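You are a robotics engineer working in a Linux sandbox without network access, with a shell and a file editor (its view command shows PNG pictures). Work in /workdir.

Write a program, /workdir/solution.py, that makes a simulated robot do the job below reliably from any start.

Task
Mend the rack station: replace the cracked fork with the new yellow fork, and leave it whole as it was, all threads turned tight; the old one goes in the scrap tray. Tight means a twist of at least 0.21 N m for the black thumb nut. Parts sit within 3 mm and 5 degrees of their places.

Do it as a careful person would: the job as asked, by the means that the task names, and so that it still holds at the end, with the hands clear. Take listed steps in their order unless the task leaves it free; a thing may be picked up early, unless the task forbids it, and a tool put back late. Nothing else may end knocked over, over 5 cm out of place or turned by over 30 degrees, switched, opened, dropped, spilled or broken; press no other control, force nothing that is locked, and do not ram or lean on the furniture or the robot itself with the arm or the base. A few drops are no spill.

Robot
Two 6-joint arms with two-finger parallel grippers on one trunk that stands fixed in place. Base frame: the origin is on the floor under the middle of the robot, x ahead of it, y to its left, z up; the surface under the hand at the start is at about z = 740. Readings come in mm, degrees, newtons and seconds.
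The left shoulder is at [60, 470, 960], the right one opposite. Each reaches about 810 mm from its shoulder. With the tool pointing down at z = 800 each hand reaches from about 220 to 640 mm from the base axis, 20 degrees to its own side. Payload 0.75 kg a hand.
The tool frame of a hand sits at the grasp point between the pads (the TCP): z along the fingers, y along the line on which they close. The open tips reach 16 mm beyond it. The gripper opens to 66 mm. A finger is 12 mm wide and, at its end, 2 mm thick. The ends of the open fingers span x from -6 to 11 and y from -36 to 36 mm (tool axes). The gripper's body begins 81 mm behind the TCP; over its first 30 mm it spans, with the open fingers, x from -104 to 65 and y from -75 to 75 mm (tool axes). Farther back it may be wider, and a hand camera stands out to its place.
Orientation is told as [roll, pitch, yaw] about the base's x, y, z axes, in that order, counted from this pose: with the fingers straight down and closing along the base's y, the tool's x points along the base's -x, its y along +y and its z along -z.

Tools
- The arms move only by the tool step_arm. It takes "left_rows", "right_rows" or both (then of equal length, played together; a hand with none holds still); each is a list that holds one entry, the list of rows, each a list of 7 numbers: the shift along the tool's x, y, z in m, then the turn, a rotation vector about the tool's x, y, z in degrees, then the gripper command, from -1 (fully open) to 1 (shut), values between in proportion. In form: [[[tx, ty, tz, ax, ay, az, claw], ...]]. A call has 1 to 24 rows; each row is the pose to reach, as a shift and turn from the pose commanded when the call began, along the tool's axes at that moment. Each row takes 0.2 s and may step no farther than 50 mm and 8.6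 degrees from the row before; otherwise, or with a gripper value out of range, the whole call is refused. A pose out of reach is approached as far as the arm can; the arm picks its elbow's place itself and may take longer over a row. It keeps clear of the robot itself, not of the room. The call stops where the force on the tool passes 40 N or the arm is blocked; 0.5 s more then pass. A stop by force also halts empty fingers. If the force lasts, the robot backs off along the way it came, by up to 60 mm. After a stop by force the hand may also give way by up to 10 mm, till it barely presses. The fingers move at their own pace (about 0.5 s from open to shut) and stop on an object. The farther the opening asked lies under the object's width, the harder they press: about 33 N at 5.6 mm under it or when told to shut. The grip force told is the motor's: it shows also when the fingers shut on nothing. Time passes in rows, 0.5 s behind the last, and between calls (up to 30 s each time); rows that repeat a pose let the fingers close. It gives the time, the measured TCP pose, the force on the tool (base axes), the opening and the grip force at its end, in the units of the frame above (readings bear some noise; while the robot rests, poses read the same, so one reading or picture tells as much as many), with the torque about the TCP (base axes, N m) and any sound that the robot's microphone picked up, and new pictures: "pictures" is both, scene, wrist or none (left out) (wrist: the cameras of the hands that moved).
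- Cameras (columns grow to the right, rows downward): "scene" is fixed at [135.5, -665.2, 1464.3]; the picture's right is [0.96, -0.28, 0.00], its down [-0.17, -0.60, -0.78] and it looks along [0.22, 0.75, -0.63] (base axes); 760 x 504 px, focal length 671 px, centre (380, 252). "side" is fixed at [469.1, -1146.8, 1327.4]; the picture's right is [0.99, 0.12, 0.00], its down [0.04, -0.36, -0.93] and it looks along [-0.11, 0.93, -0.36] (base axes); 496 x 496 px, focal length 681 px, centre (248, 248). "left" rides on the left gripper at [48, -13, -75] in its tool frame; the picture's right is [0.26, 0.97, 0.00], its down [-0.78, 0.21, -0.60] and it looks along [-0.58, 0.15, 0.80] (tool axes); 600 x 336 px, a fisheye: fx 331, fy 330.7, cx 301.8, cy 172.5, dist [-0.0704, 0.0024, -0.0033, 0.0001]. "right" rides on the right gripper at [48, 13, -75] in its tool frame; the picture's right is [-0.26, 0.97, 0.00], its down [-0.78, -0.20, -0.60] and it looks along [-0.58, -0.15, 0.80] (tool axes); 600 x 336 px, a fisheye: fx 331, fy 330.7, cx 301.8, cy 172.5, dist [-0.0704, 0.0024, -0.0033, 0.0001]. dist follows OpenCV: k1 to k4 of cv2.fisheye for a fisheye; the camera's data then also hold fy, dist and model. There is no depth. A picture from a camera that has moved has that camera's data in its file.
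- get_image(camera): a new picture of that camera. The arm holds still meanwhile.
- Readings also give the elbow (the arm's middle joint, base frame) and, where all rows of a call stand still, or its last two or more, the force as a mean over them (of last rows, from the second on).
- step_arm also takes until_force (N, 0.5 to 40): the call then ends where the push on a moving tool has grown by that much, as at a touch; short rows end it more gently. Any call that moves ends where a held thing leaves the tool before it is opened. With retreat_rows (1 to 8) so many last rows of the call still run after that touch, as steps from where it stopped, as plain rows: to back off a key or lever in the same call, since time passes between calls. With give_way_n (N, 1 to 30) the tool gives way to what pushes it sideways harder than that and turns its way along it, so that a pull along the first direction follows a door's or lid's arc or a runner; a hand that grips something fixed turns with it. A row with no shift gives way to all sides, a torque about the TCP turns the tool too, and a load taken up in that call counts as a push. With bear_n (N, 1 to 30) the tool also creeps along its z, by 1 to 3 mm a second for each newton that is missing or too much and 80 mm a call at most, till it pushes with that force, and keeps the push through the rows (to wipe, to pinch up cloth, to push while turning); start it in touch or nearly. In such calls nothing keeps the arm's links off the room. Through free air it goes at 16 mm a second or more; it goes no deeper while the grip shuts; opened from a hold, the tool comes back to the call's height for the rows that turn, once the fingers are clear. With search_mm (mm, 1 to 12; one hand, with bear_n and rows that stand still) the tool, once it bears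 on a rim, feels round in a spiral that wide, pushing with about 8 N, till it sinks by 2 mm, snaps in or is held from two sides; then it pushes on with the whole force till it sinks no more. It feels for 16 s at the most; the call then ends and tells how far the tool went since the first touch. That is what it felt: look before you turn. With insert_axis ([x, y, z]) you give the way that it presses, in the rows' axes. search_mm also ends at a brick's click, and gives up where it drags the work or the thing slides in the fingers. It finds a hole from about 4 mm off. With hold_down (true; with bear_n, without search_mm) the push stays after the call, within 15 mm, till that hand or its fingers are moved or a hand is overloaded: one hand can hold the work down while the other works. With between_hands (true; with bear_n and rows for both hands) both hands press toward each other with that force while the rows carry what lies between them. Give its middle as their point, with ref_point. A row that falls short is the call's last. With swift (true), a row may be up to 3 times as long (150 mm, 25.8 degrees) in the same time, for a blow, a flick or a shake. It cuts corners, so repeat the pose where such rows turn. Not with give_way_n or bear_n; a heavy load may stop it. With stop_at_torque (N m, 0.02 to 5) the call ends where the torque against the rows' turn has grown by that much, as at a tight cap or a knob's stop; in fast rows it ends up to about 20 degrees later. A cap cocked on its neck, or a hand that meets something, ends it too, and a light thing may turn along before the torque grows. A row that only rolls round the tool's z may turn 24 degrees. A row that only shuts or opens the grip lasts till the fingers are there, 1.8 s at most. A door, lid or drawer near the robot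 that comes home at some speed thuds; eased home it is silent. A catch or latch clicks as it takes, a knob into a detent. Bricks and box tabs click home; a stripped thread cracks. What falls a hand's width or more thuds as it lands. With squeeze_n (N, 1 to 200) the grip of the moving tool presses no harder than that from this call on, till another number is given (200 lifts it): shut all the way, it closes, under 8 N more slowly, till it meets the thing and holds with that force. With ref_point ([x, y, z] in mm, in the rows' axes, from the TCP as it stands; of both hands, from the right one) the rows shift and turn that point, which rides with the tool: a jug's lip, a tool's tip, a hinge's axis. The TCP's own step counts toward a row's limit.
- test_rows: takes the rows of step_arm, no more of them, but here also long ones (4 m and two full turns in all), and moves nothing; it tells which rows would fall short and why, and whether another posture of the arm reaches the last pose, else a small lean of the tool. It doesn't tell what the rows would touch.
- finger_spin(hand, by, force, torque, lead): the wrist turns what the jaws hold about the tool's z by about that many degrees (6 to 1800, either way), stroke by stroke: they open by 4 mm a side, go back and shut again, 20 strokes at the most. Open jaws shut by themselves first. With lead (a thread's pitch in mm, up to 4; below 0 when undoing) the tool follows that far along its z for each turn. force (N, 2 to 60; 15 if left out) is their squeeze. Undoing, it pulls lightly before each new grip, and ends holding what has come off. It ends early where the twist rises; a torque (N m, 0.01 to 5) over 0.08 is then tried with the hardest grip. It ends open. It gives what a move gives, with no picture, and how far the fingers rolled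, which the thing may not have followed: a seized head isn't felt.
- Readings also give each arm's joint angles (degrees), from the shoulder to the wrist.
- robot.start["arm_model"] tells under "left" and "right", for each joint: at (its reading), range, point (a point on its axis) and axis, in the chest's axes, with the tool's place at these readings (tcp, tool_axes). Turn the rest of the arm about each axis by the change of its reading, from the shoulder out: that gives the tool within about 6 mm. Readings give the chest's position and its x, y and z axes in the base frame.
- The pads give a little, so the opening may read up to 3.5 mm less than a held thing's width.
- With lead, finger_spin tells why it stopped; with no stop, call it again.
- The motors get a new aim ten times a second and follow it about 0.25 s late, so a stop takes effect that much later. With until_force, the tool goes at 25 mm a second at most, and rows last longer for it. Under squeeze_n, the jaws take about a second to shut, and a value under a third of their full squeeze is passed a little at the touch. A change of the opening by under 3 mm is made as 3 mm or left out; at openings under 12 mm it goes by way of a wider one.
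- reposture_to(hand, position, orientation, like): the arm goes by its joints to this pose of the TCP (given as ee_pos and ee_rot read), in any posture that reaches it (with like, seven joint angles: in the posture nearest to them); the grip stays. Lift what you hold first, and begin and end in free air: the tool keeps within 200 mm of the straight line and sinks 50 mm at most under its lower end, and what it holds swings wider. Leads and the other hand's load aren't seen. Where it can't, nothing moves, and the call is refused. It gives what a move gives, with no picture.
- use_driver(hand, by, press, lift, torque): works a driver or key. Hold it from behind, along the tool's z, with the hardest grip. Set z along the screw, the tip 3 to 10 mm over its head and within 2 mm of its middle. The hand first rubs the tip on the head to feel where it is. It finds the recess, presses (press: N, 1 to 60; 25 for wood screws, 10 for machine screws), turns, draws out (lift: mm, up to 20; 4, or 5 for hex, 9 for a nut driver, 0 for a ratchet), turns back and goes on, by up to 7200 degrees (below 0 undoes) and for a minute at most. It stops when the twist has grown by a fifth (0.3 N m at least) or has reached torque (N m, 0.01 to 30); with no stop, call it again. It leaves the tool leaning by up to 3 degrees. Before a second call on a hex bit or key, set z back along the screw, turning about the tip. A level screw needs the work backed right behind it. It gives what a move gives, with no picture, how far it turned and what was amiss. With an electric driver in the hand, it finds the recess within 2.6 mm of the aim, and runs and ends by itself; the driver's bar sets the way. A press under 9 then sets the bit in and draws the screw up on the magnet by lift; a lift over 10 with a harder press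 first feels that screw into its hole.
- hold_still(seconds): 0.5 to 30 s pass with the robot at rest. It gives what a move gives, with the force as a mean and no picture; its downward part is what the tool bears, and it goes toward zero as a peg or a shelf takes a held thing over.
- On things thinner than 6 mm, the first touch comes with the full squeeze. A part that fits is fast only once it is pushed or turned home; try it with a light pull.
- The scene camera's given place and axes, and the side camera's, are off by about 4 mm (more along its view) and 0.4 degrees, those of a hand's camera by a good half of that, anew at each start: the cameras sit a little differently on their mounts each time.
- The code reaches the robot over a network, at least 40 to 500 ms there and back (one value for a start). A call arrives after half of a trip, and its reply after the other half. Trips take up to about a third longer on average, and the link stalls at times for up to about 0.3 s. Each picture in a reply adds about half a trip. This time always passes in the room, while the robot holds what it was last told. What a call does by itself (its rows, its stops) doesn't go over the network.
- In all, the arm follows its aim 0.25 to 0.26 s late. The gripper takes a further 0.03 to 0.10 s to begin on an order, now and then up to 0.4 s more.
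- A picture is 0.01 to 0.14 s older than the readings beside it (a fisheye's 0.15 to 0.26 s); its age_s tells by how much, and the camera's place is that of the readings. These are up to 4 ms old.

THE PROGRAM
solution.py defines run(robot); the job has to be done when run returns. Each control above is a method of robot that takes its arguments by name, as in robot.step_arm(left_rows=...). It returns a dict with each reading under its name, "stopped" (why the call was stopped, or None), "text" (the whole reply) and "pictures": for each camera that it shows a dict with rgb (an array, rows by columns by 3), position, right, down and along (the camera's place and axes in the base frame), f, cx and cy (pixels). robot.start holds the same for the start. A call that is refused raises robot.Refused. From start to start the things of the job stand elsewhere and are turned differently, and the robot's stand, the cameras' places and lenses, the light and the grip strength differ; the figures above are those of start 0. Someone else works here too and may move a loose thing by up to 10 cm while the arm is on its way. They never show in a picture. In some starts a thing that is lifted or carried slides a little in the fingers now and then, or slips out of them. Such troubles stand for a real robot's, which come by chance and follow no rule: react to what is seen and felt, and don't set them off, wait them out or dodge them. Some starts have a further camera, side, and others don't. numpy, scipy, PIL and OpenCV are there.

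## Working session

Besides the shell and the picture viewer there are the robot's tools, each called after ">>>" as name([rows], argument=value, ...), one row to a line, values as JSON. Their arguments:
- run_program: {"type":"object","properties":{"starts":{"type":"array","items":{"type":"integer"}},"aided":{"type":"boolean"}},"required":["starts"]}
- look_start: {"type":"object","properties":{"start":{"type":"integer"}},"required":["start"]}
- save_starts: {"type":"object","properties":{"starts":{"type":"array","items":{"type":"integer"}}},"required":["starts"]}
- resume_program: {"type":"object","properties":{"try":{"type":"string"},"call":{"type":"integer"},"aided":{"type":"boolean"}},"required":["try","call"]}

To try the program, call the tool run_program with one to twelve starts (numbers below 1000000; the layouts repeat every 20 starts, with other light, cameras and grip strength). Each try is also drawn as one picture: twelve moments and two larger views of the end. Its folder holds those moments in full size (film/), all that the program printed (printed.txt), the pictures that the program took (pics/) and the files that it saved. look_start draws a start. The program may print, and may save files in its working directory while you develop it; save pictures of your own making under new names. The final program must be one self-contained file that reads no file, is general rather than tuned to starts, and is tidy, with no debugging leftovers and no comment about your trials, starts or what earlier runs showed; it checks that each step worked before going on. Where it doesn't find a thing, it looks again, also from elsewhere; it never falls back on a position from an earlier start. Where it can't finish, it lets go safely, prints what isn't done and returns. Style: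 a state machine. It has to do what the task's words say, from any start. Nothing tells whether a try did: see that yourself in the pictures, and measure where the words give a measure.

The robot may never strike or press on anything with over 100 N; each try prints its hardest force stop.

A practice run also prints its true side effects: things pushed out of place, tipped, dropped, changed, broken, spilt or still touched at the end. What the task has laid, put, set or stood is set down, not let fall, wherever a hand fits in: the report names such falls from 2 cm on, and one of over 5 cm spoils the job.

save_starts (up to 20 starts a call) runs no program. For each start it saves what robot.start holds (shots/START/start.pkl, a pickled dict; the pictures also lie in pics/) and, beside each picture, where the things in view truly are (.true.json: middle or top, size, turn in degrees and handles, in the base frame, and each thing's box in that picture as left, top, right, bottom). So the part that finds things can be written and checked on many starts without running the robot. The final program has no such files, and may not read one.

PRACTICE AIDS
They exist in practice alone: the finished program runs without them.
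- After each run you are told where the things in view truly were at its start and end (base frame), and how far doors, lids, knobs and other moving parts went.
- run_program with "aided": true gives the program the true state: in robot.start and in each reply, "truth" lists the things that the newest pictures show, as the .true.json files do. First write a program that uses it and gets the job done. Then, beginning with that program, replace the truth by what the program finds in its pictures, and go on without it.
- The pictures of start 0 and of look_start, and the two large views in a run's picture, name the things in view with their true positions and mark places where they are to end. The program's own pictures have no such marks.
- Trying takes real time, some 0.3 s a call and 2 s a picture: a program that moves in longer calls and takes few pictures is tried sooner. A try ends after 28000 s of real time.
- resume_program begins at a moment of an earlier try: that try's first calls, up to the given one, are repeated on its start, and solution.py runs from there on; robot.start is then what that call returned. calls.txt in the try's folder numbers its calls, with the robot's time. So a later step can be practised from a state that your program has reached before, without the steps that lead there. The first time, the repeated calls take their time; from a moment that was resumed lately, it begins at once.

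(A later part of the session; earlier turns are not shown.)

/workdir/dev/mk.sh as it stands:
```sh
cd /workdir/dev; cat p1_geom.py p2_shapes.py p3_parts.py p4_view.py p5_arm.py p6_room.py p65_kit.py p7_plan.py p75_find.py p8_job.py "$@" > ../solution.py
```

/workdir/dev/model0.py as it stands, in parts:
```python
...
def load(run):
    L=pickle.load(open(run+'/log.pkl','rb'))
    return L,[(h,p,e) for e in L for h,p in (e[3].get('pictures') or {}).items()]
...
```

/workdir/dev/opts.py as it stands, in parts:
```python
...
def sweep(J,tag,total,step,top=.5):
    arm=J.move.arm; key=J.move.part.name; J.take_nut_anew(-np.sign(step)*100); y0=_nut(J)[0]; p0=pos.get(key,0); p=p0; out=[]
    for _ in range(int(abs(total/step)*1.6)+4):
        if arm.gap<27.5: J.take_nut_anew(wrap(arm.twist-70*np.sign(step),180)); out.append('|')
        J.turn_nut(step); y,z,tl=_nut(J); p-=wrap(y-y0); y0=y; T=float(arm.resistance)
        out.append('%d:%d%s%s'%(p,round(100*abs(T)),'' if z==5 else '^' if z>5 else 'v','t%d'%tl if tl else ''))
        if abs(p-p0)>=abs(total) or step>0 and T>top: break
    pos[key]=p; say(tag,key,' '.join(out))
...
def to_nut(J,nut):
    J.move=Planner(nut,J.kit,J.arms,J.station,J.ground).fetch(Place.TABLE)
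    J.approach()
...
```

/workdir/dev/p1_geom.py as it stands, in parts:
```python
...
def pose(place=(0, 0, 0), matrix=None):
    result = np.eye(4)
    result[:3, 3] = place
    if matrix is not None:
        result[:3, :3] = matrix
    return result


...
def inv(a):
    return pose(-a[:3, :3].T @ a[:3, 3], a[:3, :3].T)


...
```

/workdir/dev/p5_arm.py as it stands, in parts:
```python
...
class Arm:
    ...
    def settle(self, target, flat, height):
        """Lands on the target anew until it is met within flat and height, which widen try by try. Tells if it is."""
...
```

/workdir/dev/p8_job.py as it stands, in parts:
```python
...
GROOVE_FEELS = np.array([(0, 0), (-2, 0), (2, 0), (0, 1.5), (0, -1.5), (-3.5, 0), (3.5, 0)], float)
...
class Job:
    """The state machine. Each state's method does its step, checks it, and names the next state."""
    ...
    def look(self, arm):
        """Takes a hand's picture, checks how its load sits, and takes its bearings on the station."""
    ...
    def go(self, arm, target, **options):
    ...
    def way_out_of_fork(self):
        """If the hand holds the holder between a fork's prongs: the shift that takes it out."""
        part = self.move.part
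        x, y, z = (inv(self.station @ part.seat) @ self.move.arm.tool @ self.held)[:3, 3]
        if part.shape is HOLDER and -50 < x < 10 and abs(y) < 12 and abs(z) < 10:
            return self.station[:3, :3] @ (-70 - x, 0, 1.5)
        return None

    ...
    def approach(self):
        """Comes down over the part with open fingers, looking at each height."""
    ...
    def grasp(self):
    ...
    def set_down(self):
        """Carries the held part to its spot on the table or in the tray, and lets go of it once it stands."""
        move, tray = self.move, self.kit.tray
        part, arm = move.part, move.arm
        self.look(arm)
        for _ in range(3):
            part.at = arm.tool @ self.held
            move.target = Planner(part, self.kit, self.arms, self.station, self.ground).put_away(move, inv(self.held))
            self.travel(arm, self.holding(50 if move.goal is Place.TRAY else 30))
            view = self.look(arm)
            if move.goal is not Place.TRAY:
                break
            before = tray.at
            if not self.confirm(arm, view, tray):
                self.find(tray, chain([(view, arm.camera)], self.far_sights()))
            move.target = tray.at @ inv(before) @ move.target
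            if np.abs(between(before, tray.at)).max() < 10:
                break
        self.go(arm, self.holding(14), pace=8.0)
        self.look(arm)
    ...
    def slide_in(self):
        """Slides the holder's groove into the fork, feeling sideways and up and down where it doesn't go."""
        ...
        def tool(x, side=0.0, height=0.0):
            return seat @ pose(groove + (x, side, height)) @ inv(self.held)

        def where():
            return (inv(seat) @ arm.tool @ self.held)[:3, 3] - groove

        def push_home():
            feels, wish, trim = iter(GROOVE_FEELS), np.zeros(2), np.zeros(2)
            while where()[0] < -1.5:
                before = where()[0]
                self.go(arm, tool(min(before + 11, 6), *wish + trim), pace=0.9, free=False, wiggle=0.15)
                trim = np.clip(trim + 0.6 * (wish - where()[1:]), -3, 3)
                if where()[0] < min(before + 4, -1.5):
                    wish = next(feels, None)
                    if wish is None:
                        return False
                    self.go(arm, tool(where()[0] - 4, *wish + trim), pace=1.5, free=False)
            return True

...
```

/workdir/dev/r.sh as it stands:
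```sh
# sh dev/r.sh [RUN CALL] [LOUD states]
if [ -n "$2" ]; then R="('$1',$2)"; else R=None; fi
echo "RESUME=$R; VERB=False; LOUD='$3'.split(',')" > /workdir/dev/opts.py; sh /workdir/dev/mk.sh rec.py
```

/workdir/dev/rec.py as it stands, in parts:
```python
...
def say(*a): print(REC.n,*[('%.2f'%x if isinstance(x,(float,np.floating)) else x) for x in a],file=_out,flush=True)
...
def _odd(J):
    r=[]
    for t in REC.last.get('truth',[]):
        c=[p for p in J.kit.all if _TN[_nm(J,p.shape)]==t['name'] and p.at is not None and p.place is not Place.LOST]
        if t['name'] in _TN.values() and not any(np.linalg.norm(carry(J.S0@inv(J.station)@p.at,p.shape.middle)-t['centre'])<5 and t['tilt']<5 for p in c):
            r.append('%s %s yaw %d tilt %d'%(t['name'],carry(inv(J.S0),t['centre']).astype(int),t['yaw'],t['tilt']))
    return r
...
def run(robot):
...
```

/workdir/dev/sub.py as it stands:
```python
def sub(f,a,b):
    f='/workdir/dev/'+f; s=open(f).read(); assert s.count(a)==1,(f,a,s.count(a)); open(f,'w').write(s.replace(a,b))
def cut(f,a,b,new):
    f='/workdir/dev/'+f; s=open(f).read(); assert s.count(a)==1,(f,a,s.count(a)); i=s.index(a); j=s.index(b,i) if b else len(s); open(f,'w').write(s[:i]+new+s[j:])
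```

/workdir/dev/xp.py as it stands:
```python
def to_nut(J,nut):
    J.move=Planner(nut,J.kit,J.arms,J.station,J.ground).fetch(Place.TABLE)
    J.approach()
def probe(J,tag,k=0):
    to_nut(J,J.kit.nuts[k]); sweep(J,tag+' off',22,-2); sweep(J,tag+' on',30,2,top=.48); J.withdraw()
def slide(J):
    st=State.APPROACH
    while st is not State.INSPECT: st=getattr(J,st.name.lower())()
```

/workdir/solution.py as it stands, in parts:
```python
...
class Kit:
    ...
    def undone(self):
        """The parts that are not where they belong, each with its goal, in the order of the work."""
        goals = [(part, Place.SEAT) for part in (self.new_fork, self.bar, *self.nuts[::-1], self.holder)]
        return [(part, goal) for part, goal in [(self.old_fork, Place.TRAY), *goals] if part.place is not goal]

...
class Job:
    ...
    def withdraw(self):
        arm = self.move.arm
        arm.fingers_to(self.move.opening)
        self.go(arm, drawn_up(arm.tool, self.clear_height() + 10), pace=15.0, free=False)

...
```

```bash
cd /workdir && python - <<'E'
exec(open('/workdir/dev/sub.py').read())
sub('p8_job.py',"""        def push_home():
            feels, wish, trim = iter(GROOVE_FEELS), np.zeros(2), np.zeros(2)
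""","""        def push_home(trim):
            feels, wish = iter(GROOVE_FEELS), np.zeros(2)
""")
sub('p8_job.py',"tool(where()[0] - 4, *wish + trim)","tool(where()[0] - 6, *wish + trim)")
sub('p8_job.py',"""        for _ in range(3):
            self.go(arm, tool(-46), pace=4.0)
            self.look(arm)
            arm.settle(tool(-38), 1.2, 1.0)
            if push_home():
                break
""","""        allowance = np.zeros(2)
        for _ in range(4):
            self.go(arm, tool(-46, *allowance), pace=4.0)
            self.look(arm)
            arm.settle(tool(-38, *allowance), 1.2, 1.0)
            if push_home(allowance):
                break
            allowance = np.clip(allowance - 0.75 * where()[1:], -2, 2)
""")
E
for v in a; do sh dev/r.sh 053_start30 641 "" && cat >> dev/opts.py <<'E'
BIAS=np.zeros(3)
_go=Job.go
def _biased(J,arm,target,**k):
    if k.get('pace',30)<=1.5 and k.get('free') is False and STATE=='SLIDE_IN' and (inv(J.move.target)@arm.tool@J.held)[0,3]<-8: target=pose(BIAS)@target
    return _go(J,arm,target,**k)
Job.go=_biased
def EXP(J):
    for b in ((0,-1.5,-1),(0,3,0),(0,0,-2.5),(0,-2.5,1.5),(0,3.5,-1.5),(0,-1,-.5)):
        BIAS[:]=b; n=REC.n; m=J.move
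        try: J.slide_in(); say('BIAS',b,'ok in',REC.n-n)
        except Setback as e: say('BIAS',b,'FAILED in',REC.n-n,e); J.go(m.arm,pose(J.way_out_of_fork())@m.arm.tool,pace=4.,free=False); continue
        m.start=m.part.at; J.approach(); J.grasp()
E
sh dev/mk.sh rec.py; done; grep -n "^641" runs/053_start30/out.txt
```

```text
58:641 SLIDE_IN
```

>>> resume_program(try="053_start30", call=641, aided=true)

```text
start 30: the program ran to its end; ended at 1879 s after 265 calls; force stops 0; side effects: fork holder is still touched; picture: runs/056_start30/film.png
truly, at the start (base frame, mm): yellow fork middle [400.0, 101.0, 747.0], turned 114.0 degrees; clamp bar middle [455.0, -60.0, 830.0], turned -90.0 degrees; empty tool holder middle [395.0, -60.0, 831.0], turned -90.0 degrees; black thumb nut middle [455.0, -12.0, 845.0], turned -90.0 degrees; black thumb nut middle [455.0, -108.0, 845.0], turned -90.0 degrees; cracked fork middle [425.0, -60.0, 817.0], turned -90.0 degrees; fork scrap top [440.0, -260.0, 744.0], turned -90.0 degrees; rack station leaflet middle [637.0, -60.0, 873.0], turned -90.0 degrees; scrap tray middle [440.0, -260.0, 752.0], turned -90.0 degrees; flange disc middle [355.0, -430.0, 744.0], turned -90.0 degrees
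truly, at the end (base frame, mm): yellow fork middle [425.0, -59.0, 817.0], turned -90.0 degrees; clamp bar middle [456.0, -59.0, 830.0], turned -90.0 degrees; empty tool holder middle [323.0, -63.0, 827.0], turned -91.0 degrees; black thumb nut middle [455.0, -12.0, 845.0], turned 24.0 degrees; black thumb nut middle [455.0, -108.0, 845.0], turned -39.0 degrees; cracked fork middle [438.0, -261.0, 751.0], turned -94.0 degrees; fork scrap top [440.0, -261.0, 744.0], turned -90.0 degrees; scrap tray middle [440.0, -261.0, 752.0], turned -90.0 degrees; rack station leaflet middle [637.0, -60.0, 873.0], turned -90.0 degrees; flange disc middle [355.0, -430.0, 744.0], turned -90.0 degrees; long sanding strip middle [460.0, -430.0, 763.0], turned 0.0 degrees; long sanding strip middle [460.0, -468.0, 763.0], turned 0.0 degrees
```

```bash
cd /workdir && grep -E "BIAS|SETB|END|Error|!" runs/056_start30/out.txt | cut -c1-200; python - <<'E'
import pickle,numpy as np
L=pickle.load(open('/workdir/runs/056_start30/log.pkl','rb')); s='';on=False
for i,x in enumerate(L):
    if not x or x[0]!='step_arm': continue
    T={t['name']:np.array(t['centre']) for t in x[2].get('truth',[]) if 'centre' in t}
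    if 'yellow fork' in T and 'empty tool holder' in T:
        v=T['empty tool holder']-T['yellow fork']-(-30,0,14)
        if -50<v[0] and abs(v[1])<10: s+=' %d,%d,%d'%tuple(v)
        elif s: print(i,s[:700]); s=''
E
```

```text
682 BIAS (0, -1.5, -1) ok in 41
718 BIAS (0, 3, 0) ok in 16
758 BIAS (0, 0, -2.5) ok in 21
809 BIAS (0, -2.5, 1.5) ok in 32
849 BIAS (0, 3.5, -1.5) ok in 21
887 BIAS (0, -1, -0.5) ok in 18
906 END t=1879 setbacks 0 ['the tool holder']
700  -44,0,2 -36,0,1 -27,-2,0 -17,-2,1 -7,-1,1 1,0,0 1,0,0 1,0,0 1,0,0 1,0,0 1,0,0 1,0,0 1,0,0 1,0,0 1,0,0 1,0,0 1,0,0 1,0,0 1,0,0 -6,-1,0 -14,-1,0 -22,-2,0 -32,-3,0 -45,-4,-4
735  -47,-3,-2 -36,-1,1 -26,1,0 -16,1,0 -7,0,1 1,0,1 1,0,0 1,0,0 1,0,0 1,0,0 1,0,0 1,0,0 1,0,0 1,0,0 1,0,0 1,0,0 1,0,0 0,0,0 -7,-1,0 -15,-1,0 -25,-2,0 -34,-3,0 -46,-3,-6
775  -47,-1,0 -38,-2,0 -38,-1,0 -36,0,2 -30,0,-2 -30,0,-2 -38,0,0 -29,-1,1 -19,-1,0 -10,0,1 0,-1,0 1,0,0 1,0,0 1,0,0 1,0,0 1,0,0 1,0,0 1,0,0 1,0,0 1,0,0 1,0,0 1,0,0 0,0,0 -6,-1,0 -14,-1,0 -24,-1,0 -37,-1,-3 -46,-3,-6
826  -46,-2,0 -36,-2,0 -38,0,-1 -37,0,2 -32,-1,2 -27,1,1 -25,2,1 -34,-2,2 -30,0,2 -38,-6,2 -35,-3,1 -42,-4,2 -34,-2,2 -25,-4,1 -23,-3,0 -30,-2,1 -21,-1,1 -15,-1,1 -11,-1,1 -18,-1,1 -10,-1,1 -2,-1,1 1,0,0 1,0,0 1,0,0 1,0,0 1,0,0 1,0,0 1,0,0 1,0,0 1,0,0 1,0,0 1,0,0 0,0,0 -5,-1,0 -14,-1,0 -23,-1,0 -36,-1,-2 -45,-3,-6
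867  -46,-2,-1 -36,-2,0 -39,0,1 -37,-1,1 -30,0,-3 -30,0,-4 -38,4,1 -27,2,1 -18,1,1 -8,0,0 0,0,1 1,0,0 1,0,0 1,0,0 1,0,0 1,0,0 1,0,0 1,0,0 1,0,0 1,0,0 1,0,0 1,0,0 1,0,0 0,0,0 -6,-1,0 -16,-2,0 -22,-2,0 -32,-2,0 -45,-3,-5
904  -46,-2,-1 -37,-1,0 -38,-1,0 -37,-1,2 -30,0,1 -20,-2,1 -11,-1,1 -1,-1,1 1,0,0 1,0,0 1,0,0 1,0,0 1,0,0 1,0,0 1,0,0 1,0,0 1,0,0 1,0,0 1,0,0 1,0,0 -6,-1,0 -15,-1,0 -23,-2,0 -31,-2,0 -44,-3,-5
```

```bash
cd /workdir; sh dev/r.sh "" "" "TIGHTEN" && cat dev/xt.py dev/xp.py >> dev/opts.py && cat >> dev/opts.py <<'E'
def EXP(J):
    J.run(); say('JOB DONE',J.setbacks,[p.name for p,g in J.kit.undone()],_odd(J))
    for k in (1,0):
        to_nut(J,J.kit.nuts[k]); sweep(J,'END off',12,-2); sweep(J,'END on',12,2,top=.5); J.withdraw()
E
sh dev/mk.sh rec.py
```

```text
(no output)
```

>>> run_program(starts=[74,78,83,71,92,95], aided=true)

```text
start 74: the program ran to its end; ended at 1993 s after 880 calls; force stops 0; side effects: none; picture: runs/057_start74/film.png
truly, at the start (base frame, mm): yellow fork middle [430.0, 118.0, 747.0], turned 133.0 degrees; clamp bar middle [505.0, -110.0, 830.0], turned -90.0 degrees; empty tool holder middle [445.0, -110.0, 831.0], turned -90.0 degrees; black thumb nut middle [505.0, -62.0, 845.0], turned -90.0 degrees; black thumb nut middle [505.0, -158.0, 845.0], turned -90.0 degrees; cracked fork middle [475.0, -110.0, 817.0], turned -90.0 degrees; fork scrap top [490.0, -310.0, 744.0], turned -90.0 degrees; scrap tray middle [490.0, -310.0, 752.0], turned -90.0 degrees; flange disc middle [405.0, -480.0, 744.0], turned -90.0 degrees; long sanding strip middle [510.0, -480.0, 763.0], turned 0.0 degrees; rack station leaflet middle [687.0, -110.0, 873.0], turned -90.0 degrees; long sanding strip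 middle [510.0, -518.0, 763.0], turned 0.0 degrees; flange disc middle [405.0, -570.0, 744.0], turned -90.0 degrees
truly, at the end (base frame, mm): yellow fork middle [475.0, -110.0, 817.0], turned -90.0 degrees; clamp bar middle [505.0, -110.0, 830.0], turned -90.0 degrees; empty tool holder middle [446.0, -110.0, 831.0], turned -90.0 degrees; black thumb nut middle [505.0, -62.0, 845.0], turned 21.0 degrees; black thumb nut middle [505.0, -158.0, 845.0], turned 14.0 degrees; cracked fork middle [488.0, -310.0, 751.0], turned -90.0 degrees; fork scrap top [490.0, -310.0, 744.0], turned -90.0 degrees; rack station leaflet middle [687.0, -110.0, 873.0], turned -90.0 degrees; scrap tray middle [490.0, -310.0, 752.0], turned -90.0 degrees; long sanding strip middle [510.0, -480.0, 763.0], turned 0.0 degrees; flange disc middle [405.0, -480.0, 744.0], turned -90.0 degrees; long sanding strip middle [510.0, -518.0, 763.0], turned 0.0 degrees; long sanding strip middle [510.0, -556.0, 763.0], turned 0.0 degrees; long strip rack middle [510.0, -575.0, 747.0], turned -90.0 degrees
approach: the yellow fork is not where it was
lower_on: the clamp bar has left the hand

start 78: the program ran to its end; ended at 1592 s after 828 calls; force stops 0; side effects: none; picture: runs/057_start78/film.png
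truly, at the start (base frame, mm): yellow fork middle [343.0, 65.0, 747.0], turned 69.0 degrees; clamp bar middle [455.0, -60.0, 830.0], turned -90.0 degrees; empty tool holder middle [395.0, -60.0, 831.0], turned -90.0 degrees; black thumb nut middle [455.0, -12.0, 845.0], turned -90.0 degrees; black thumb nut middle [455.0, -108.0, 845.0], turned -90.0 degrees; cracked fork middle [425.0, -60.0, 817.0], turned -90.0 degrees; fork scrap top [440.0, -260.0, 744.0], turned -90.0 degrees; scrap tray middle [440.0, -260.0, 752.0], turned -90.0 degrees; rack station leaflet middle [637.0, -60.0, 873.0], turned -90.0 degrees; long sanding strip middle [460.0, -430.0, 763.0], turned 0.0 degrees; flange disc middle [355.0, -430.0, 744.0], turned -90.0 degrees; long sanding strip middle [460.0, -468.0, 763.0], turned 0.0 degrees; long sanding strip middle [460.0, -506.0, 763.0], turned 0.0 degrees; flange disc middle [355.0, -520.0, 744.0], turned -90.0 degrees; long strip rack middle [460.0, -525.0, 747.0], turned -90.0 degrees; long sanding strip middle [460.0, -544.0, 763.0], turned 0.0 degrees
truly, at the end (base frame, mm): yellow fork middle [425.0, -60.0, 817.0], turned -91.0 degrees; clamp bar middle [456.0, -60.0, 830.0], turned -90.0 degrees; empty tool holder middle [396.0, -60.0, 831.0], turned -91.0 degrees; black thumb nut middle [455.0, -12.0, 845.0], turned 14.0 degrees; black thumb nut middle [455.0, -108.0, 845.0], turned -1.0 degrees; cracked fork middle [437.0, -263.0, 751.0], turned -90.0 degrees; fork scrap top [439.0, -265.0, 744.0], turned -90.0 degrees; rack station leaflet middle [637.0, -60.0, 873.0], turned -90.0 degrees; scrap tray middle [439.0, -265.0, 752.0], turned -90.0 degrees; long sanding strip middle [460.0, -430.0, 763.0], turned 0.0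 degrees; flange disc middle [355.0, -430.0, 744.0], turned -90.0 degrees; long sanding strip middle [460.0, -468.0, 763.0], turned 0.0 degrees; long sanding strip middle [460.0, -506.0, 763.0], turned 0.0 degrees; long strip rack middle [460.0, -525.0, 747.0], turned -90.0 degrees; flange disc middle [355.0, -520.0, 744.0], turned -90.0 degrees

start 83: the program ran to its end; ended at 1782 s after 855 calls; force stops 0; side effects: none; picture: runs/057_start83/film.png
truly, at the start (base frame, mm): yellow fork middle [359.0, 84.0, 747.0], turned -91.0 degrees; clamp bar middle [455.0, -60.0, 830.0], turned -90.0 degrees; empty tool holder middle [395.0, -60.0, 831.0], turned -90.0 degrees; black thumb nut middle [455.0, -12.0, 845.0], turned -90.0 degrees; black thumb nut middle [455.0, -108.0, 845.0], turned -90.0 degrees; cracked fork middle [425.0, -60.0, 817.0], turned -90.0 degrees; fork scrap top [440.0, -260.0, 744.0], turned -90.0 degrees; scrap tray middle [440.0, -260.0, 752.0], turned -90.0 degrees; long sanding strip middle [460.0, -430.0, 763.0], turned 0.0 degrees; flange disc middle [355.0, -430.0, 744.0], turned -90.0 degrees; long sanding strip middle [460.0, -468.0, 763.0], turned 0.0 degrees; long sanding strip middle [460.0, -506.0, 763.0], turned 0.0 degrees; rack station leaflet middle [637.0, -60.0, 873.0], turned -90.0 degrees; flange disc middle [355.0, -520.0, 744.0], turned -90.0 degrees; long strip rack middle [460.0, -525.0, 747.0], turned -90.0 degrees; long sanding strip middle [460.0, -544.0, 763.0], turned 0.0 degrees
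truly, at the end (base frame, mm): yellow fork middle [425.0, -60.0, 817.0], turned -90.0 degrees; clamp bar middle [456.0, -61.0, 830.0], turned -90.0 degrees; empty tool holder middle [396.0, -60.0, 831.0], turned -91.0 degrees; black thumb nut middle [455.0, -12.0, 845.0], turned -9.0 degrees; black thumb nut middle [455.0, -108.0, 845.0], turned -5.0 degrees; cracked fork middle [436.0, -260.0, 751.0], turned -89.0 degrees; fork scrap top [439.0, -260.0, 744.0], turned -90.0 degrees; rack station leaflet middle [637.0, -60.0, 873.0], turned -90.0 degrees; scrap tray middle [439.0, -260.0, 752.0], turned -90.0 degrees; long sanding strip middle [460.0, -430.0, 763.0], turned 0.0 degrees; flange disc middle [355.0, -430.0, 744.0], turned -90.0 degrees; long sanding strip middle [460.0, -468.0, 763.0], turned 0.0 degrees; long sanding strip middle [460.0, -506.0, 763.0], turned 0.0 degrees; long strip rack middle [460.0, -525.0, 747.0], turned -90.0 degrees; flange disc middle [355.0, -520.0, 744.0], turned -90.0 degrees

start 71: the program ran to its end; ended at 2180 s after 1025 calls; force stops 0; side effects: none; picture: runs/057_start71/film.png
truly, at the start (base frame, mm): yellow fork middle [416.0, 124.0, 747.0], turned 19.0 degrees; clamp bar middle [405.0, -60.0, 830.0], turned -90.0 degrees; empty tool holder middle [345.0, -60.0, 831.0], turned -90.0 degrees; black thumb nut middle [405.0, -12.0, 845.0], turned -90.0 degrees; black thumb nut middle [405.0, -108.0, 845.0], turned -90.0 degrees; cracked fork middle [375.0, -60.0, 817.0], turned -90.0 degrees; fork scrap top [390.0, -260.0, 744.0], turned -90.0 degrees; rack station leaflet middle [587.0, -60.0, 873.0], turned -90.0 degrees; scrap tray middle [390.0, -260.0, 752.0], turned -90.0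 degrees; flange disc middle [305.0, -430.0, 744.0], turned -90.0 degrees; long sanding strip middle [410.0, -430.0, 763.0], turned 0.0 degrees
truly, at the end (base frame, mm): yellow fork middle [375.0, -60.0, 817.0], turned -90.0 degrees; clamp bar middle [406.0, -61.0, 830.0], turned -90.0 degrees; empty tool holder middle [346.0, -61.0, 831.0], turned -90.0 degrees; black thumb nut middle [405.0, -12.0, 845.0], turned -52.0 degrees; black thumb nut middle [405.0, -108.0, 845.0], turned -54.0 degrees; cracked fork middle [390.0, -258.0, 751.0], turned -91.0 degrees; fork scrap top [390.0, -260.0, 744.0], turned -90.0 degrees; rack station leaflet middle [587.0, -60.0, 873.0], turned -90.0 degrees; scrap tray middle [390.0, -260.0, 752.0], turned -90.0 degrees; long sanding strip middle [410.0, -430.0, 763.0], turned 0.0 degrees; flange disc middle [305.0, -430.0, 744.0], turned -90.0 degrees; long sanding strip middle [410.0, -468.0, 763.0], turned 0.0 degrees; long sanding strip middle [410.0, -506.0, 763.0], turned 0.0 degrees; long strip rack middle [410.0, -525.0, 747.0], turned -90.0 degrees; flange disc middle [305.0, -520.0, 744.0], turned -90.0 degrees
slide_in: the tool holder has left the hand

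start 92: the program ran to its end; ended at 1595 s after 829 calls; force stops 0; side effects: none; picture: runs/057_start92/film.png
truly, at the start (base frame, mm): yellow fork middle [318.0, 317.0, 747.0], turned -137.0 degrees; clamp bar middle [405.0, 90.0, 830.0], turned -90.0 degrees; empty tool holder middle [345.0, 90.0, 831.0], turned -90.0 degrees; black thumb nut middle [405.0, 138.0, 845.0], turned -90.0 degrees; black thumb nut middle [405.0, 42.0, 845.0], turned -90.0 degrees; cracked fork middle [375.0, 90.0, 817.0], turned -90.0 degrees; fork scrap top [390.0, -110.0, 744.0], turned -90.0 degrees; scrap tray middle [390.0, -110.0, 752.0], turned -90.0 degrees; rack station leaflet middle [591.0, 97.0, 873.0], turned -90.0 degrees; long sanding strip middle [410.0, -280.0, 763.0], turned 0.0 degrees; flange disc middle [305.0, -280.0, 744.0], turned -90.0 degrees; long sanding strip middle [410.0, -318.0, 763.0], turned 0.0 degrees; long sanding strip middle [410.0, -356.0, 763.0], turned 0.0 degrees; flange disc middle [305.0, -370.0, 744.0], turned -90.0 degrees; long strip rack middle [410.0, -375.0, 747.0], turned -90.0 degrees; long sanding strip middle [410.0, -394.0, 763.0], turned 0.0 degrees
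truly, at the end (base frame, mm): yellow fork middle [375.0, 90.0, 817.0], turned -90.0 degrees; clamp bar middle [406.0, 91.0, 830.0], turned -90.0 degrees; empty tool holder middle [346.0, 90.0, 831.0], turned -90.0 degrees; black thumb nut middle [405.0, 138.0, 845.0], turned -67.0 degrees; black thumb nut middle [405.0, 42.0, 845.0], turned 52.0 degrees; cracked fork middle [386.0, -109.0, 751.0], turned 106.0 degrees; fork scrap top [390.0, -110.0, 744.0], turned -90.0 degrees; rack station leaflet middle [591.0, 97.0, 873.0], turned -90.0 degrees; scrap tray middle [390.0, -110.0, 752.0], turned -90.0 degrees; flange disc middle [305.0, -370.0, 744.0], turned -90.0 degrees; flange disc middle [305.0, -280.0, 744.0], turned -90.0 degrees; slotted hub middle [295.0, -460.0, 758.0], turned -90.0 degrees; long sanding strip middle [410.0, -318.0, 763.0], turned 0.0 degrees; long sanding strip middle [410.0, -356.0, 763.0], turned 0.0 degrees; long sanding strip middle [410.0, -280.0, 763.0], turned 0.0 degrees; long sanding strip middle [410.0, -394.0, 763.0], turned 0.0 degrees

start 95: the program ran to its end; ended at 1818 s after 870 calls; force stops 0; side effects: none; picture: runs/057_start95/film.png
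truly, at the start (base frame, mm): yellow fork middle [446.0, 273.0, 747.0], turned -57.0 degrees; clamp bar middle [455.0, 90.0, 830.0], turned -90.0 degrees; empty tool holder middle [395.0, 90.0, 831.0], turned -90.0 degrees; black thumb nut middle [455.0, 138.0, 845.0], turned -90.0 degrees; black thumb nut middle [455.0, 42.0, 845.0], turned -90.0 degrees; cracked fork middle [425.0, 90.0, 817.0], turned -90.0 degrees; fork scrap top [440.0, -110.0, 744.0], turned -90.0 degrees; scrap tray middle [440.0, -110.0, 752.0], turned -90.0 degrees; rack station leaflet middle [637.0, 90.0, 873.0], turned -90.0 degrees; flange disc middle [355.0, -280.0, 744.0], turned -90.0 degrees; long sanding strip middle [460.0, -280.0, 763.0], turned 0.0 degrees; long sanding strip middle [460.0, -318.0, 763.0], turned 0.0 degrees; flange disc middle [355.0, -370.0, 744.0], turned -90.0 degrees
truly, at the end (base frame, mm): yellow fork middle [425.0, 90.0, 817.0], turned -90.0 degrees; clamp bar middle [455.0, 89.0, 830.0], turned -90.0 degrees; empty tool holder middle [396.0, 90.0, 831.0], turned -91.0 degrees; black thumb nut middle [455.0, 138.0, 845.0], turned -51.0 degrees; black thumb nut middle [455.0, 42.0, 845.0], turned -23.0 degrees; cracked fork middle [437.0, -110.0, 751.0], turned -90.0 degrees; fork scrap top [440.0, -110.0, 744.0], turned -90.0 degrees; rack station leaflet middle [637.0, 90.0, 873.0], turned -90.0 degrees; scrap tray middle [440.0, -110.0, 752.0], turned -90.0 degrees; flange disc middle [355.0, -280.0, 744.0], turned -90.0 degrees; flange disc middle [355.0, -370.0, 744.0], turned -90.0 degrees; slotted hub middle [345.0, -460.0, 758.0], turned -90.0 degrees; long sanding strip middle [460.0, -280.0, 763.0], turned 0.0 degrees; long sanding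 strip middle [460.0, -318.0, 763.0], turned 0.0 degrees; long sanding strip middle [460.0, -356.0, 763.0], turned 0.0 degrees; long sanding strip middle [460.0, -394.0, 763.0], turned 0.0 degrees
grasp: the cracked fork has left the hand
```

```bash
cd /workdir && for s in 74 78 83 71 92 95; do echo "=== $s"; grep -E "JOB DONE|END o|SETBACK|Error|  !" runs/057_start$s/out.txt | cut -c1-220; awk '/TIGHTEN/{f=1;s="  T@"$1":";next} f&&/roll [35] /{s=s" "int($7*100+.5);next} f&&/gauge/{s=s" |"} f&&(/==/||/INSPECT/){print s; f=0}' runs/057_start$s/out.txt | cut -c1-330; done
```

```text
=== 74
299   SETBACK Setback('the yellow fork is not where it was')
371   ! stopped in row 5 (right hand): the held thing left the tool; the commanded pose is now the 
371   SETBACK Setback('the clamp bar has left the hand')
807 JOB DONE 2 [] []
830 END off the left nut 0:9 0:13 0:22 0:22 -1:29 -1:36 -2:33 -4:31 -6:27 -8:24 -10:19 -12:18
843 END on the left nut -10:27 -8:28 -7:36 -5:32 -3:41 -1:46 1:46
867 END off the right nut 0:22 -1:29 -1:36 -1:41 -1:48 -3:45 -5:40 -7:34 -9:29 -11:28 -13:21
878 END on the right nut -13:28 -12:28 -10:29 -8:35 -7:36 -6:44 -4:51
  T@637: | | | 35 45 44
  T@669: | 39 45
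  T@743: | 16 15 24 34 40 34 33 26 14 30 44 47
  T@768: | 37 35 42 50
  T@788: | 26 10 35 47 55
=== 78
742 JOB DONE 0 [] []
770 END off the left nut 0:35 -1:39 -1:33 -1:28 -1:30 -1:25 -1:18 -1:25 -1:29 -1:31 -2:44 -4:39 -7:38
787 END on the left nut -6:37 -4:47 -2:47 -2:49 -1:49 -1:43 -1:43 -1:21 -1:17 -1:14 -1:16 -1:22 -1:29
813 END off the right nut 0:23 0:2 0:12 0:22 0:28 0:29 0:39 -2:37 -3:36 -6:33 -8:30 -9:24 -11:23
826 END on the right nut -10:26 -8:33 -6:33 -5:37 -4:44 -2:47 -1:49 0:51
  T@560: | | | | 28 28 30 36 48 55
  T@604: | 24 18 15 29 32 29 30 37 41 43 48
  T@685: | 16 21 30 34 35 37 25 2 36 43 48
  T@709: | 48 55
  T@725: | 11 33 41 58
=== 83
773 JOB DONE 0 [] []
795 END off the left nut -1:42 -3:32 -5:32 -7:26 -9:24 -11:23 -13:22
815 END on the left nut -12:22 -10:23 -9:29 -6:33 -5:34 -5:31 -5:30 -5:28 -5:21 -5:13 -5:19 -5:25 -4:37
838 END off the right nut 0:24 0:30 0:32 -1:33 -2:38 -4:29 -6:29 -8:26 -10:26 -12:17
853 END on the right nut -11:24 -9:25 -8:26 -6:36 -5:37 -4:37 -2:43 -1:45 0:50
  T@567: | | | | 43 39 37 31 28 19 28 37 45 39 34 38 11 23 38 | 26 12 29 38 51
  T@636: | 29 31 31 40 43 38 29 13 28 34 38 44 45
  T@719: | 18 22 31 38 46
  T@737: | 48 49
  T@754: | 12 28 36 42 48
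=== 71
633   ! stopped in row 5 (right hand): the held thing left the tool; the commanded pose is now the 
633   SETBACK Setback('the tool holder has left the hand')
938 JOB DONE 2 [] []
962 END off the left nut 0:58 0:50 0:47 0:47 -1:44 -1:42 -1:34 -1:38 -1:32 -1:24 -1:26 -1:20 -1:20
982 END on the left nut -1:44 -1:41 -1:40 -1:32 -1:28 -1:21 -1:23 -1:17 -1:11 -1:10 -1:31 -1:37 -1:49
1011 END off the right nut 0:26 0:23 0:21 0:16 0:20 -1:30 -1:42 -3:38 -4:36 -7:36 -8:33 -11:29 -13:23
1023 END on the right nut -11:28 -10:38 -8:38 -6:36 -4:40 -2:48 0:49
  T@528: | | 42 45
  T@559: | 16 24 24 30 26 29 31 29 33 28 33 37 35 41 40 | 16 33 38 41 45
  T@869: | 21 19 26 28 29 31 37 39 43 44
  T@895: | 39 35 34 24 20 31 45 46
  T@919: | 28 47 48
=== 92
754 JOB DONE 0 [] []
773 END off the left nut 0:40 -2:36 -4:32 -6:25 -9:20 -10:24 -13:19
790 END on the left nut -13:9 -13:19 -12:24 -11:26 -9:24 -8:32 -6:30 -5:35 -3:38 -2:38 -1:44
813 END off the right nut 0:17 0:30 0:25 -1:45 -2:49 -4:46 -6:36 -8:35 -10:32 -12:24
827 END on the right nut -12:30 -11:30 -10:36 -9:41 -7:27 -6:46 -5:47 -4:48 -2:52
  T@571: | | | 40 45
  T@602: | 31 40 48
  T@684: | 13 18 28 29 38 44 40 35 33 23 25 45 46
  T@711: | 24 26 32 35 41 47
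  T@730: | 29 23 24 44 60
=== 95
256   ! stopped in row 6 (left hand): the held thing left the tool; the commanded pose is now the  
256   SETBACK Setback('the cracked fork has left the hand')
798 JOB DONE 1 [] []
823 END off the left nut 0:13 0:10 0:17 0:24 0:27 0:29 0:31 0:36 0:37 -1:41 -1:41 -1:39 -1:8
834 END on the left nut -1:21 -1:28 -1:36 -1:36 -1:41 -1:53
860 END off the right nut 0:38 0:35 0:37 0:28 0:28 0:26 0:15 -1:19 -1:30 -1:30 -1:43 -2:45 -4:37
868 END on the right nut -4:44 -2:49 -1:51
  T@595: | | 18 24 27 33 35 34 37 35 11 22 27 | 39 34 31 24 13 40 47
  T@640: | 19 23 23 27 29 28 33 29 30 18 30 34 39 44 44
  T@725: | 21 22 23 23 27 32 33 34 39 30 26 19 26 41 43 | 23 40 47
  T@761: | 27 40 47
  T@779: | 51 55
```

```bash
cd /workdir && sh dev/r.sh "" "" ""; sh dev/mk.sh; python dev/lint.py; wc solution.py; cat dev/mk.sh dev/r.sh
```

```text
unused survey 1887
unused choose 1909
unused search 1924
unused approach 1957
unused grasp 1991
unused unscrew 2036
unused set_down 2051
unused lower_on 2083
unused tighten 2128
unused slide_in 2156
unused inspect 2205
unused recover 2213
unused retire 2233
attrs never read set()
triple blanks []
  2253  12704 105273 solution.py
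cd /workdir/dev; cat p1_geom.py p2_shapes.py p3_parts.py p4_view.py p5_arm.py p6_room.py p65_kit.py p7_plan.py p75_find.py p8_job.py "$@" > ../solution.py
# sh dev/r.sh [RUN CALL] [LOUD states]
if [ -n "$2" ]; then R="('$1',$2)"; else R=None; fi
echo "RESUME=$R; VERB=False; LOUD='$3'.split(',')" > /workdir/dev/opts.py; sh /workdir/dev/mk.sh rec.py
```

```bash
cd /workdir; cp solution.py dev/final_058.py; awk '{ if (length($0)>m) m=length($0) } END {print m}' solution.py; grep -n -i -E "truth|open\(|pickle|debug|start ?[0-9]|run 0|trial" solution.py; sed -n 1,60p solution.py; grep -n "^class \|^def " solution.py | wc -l
```

```text
120
1438:    trials = [(variant, first) for variant in range(6)]
1439:    trials += [(variant, (part, Place.TABLE)) for variant in (0, 1, 3) for part in parked]
1441:    for variant, opening in trials:
"""Mends the rack station: the cracked fork goes into the scrap tray, and the yellow fork takes its place.

The holder, both thumb nuts, the clamp bar and the cracked fork come off in turn. The yellow fork goes on, the rest goes
back, and the nuts are turned tight. Things are found by fitting their shapes to the edges in the pictures; the same
fits tell where a hand truly is. Before each move the program chooses anew from where all parts are, so a part that has
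fallen or been moved is looked for and then fetched like any other.
"""

from dataclasses import dataclass
from enum import Enum
from itertools import chain, islice, product

import cv2
import numpy as np
from scipy.ndimage import maximum_filter1d
from scipy.spatial import ConvexHull
from scipy.spatial.transform import Rotation

# --------------------------------------------------------------------------
# Poses (4 x 4, millimetres and degrees)
# --------------------------------------------------------------------------

DOWN = np.diag([-1.0, 1.0, -1.0])
UP = np.array([0.0, 0.0, 1.0])


def unit(v):
    return v / (np.linalg.norm(v, axis=-1, keepdims=True) + 1e-12)


def turn(vector):
    return Rotation.from_rotvec(np.array(vector, float), degrees=True).as_matrix()


def turn_of(matrix):
    return Rotation.from_matrix(matrix[:3, :3]).as_rotvec(degrees=True)


def pose(place=(0, 0, 0), matrix=None):
    result = np.eye(4)
    result[:3, 3] = place
    if matrix is not None:
        result[:3, :3] = matrix
    return result


def upright(x, y, z, yaw=0.0):
    return pose((x, y, z), turn((0, 0, yaw)))


def raised(a, height):
    return pose((0, 0, height)) @ a


def rolled(angle):
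    return pose(matrix=turn((0, 0, angle)))


def tipped(angle):
    return pose(matrix=turn((0, angle, 0)))
73
```

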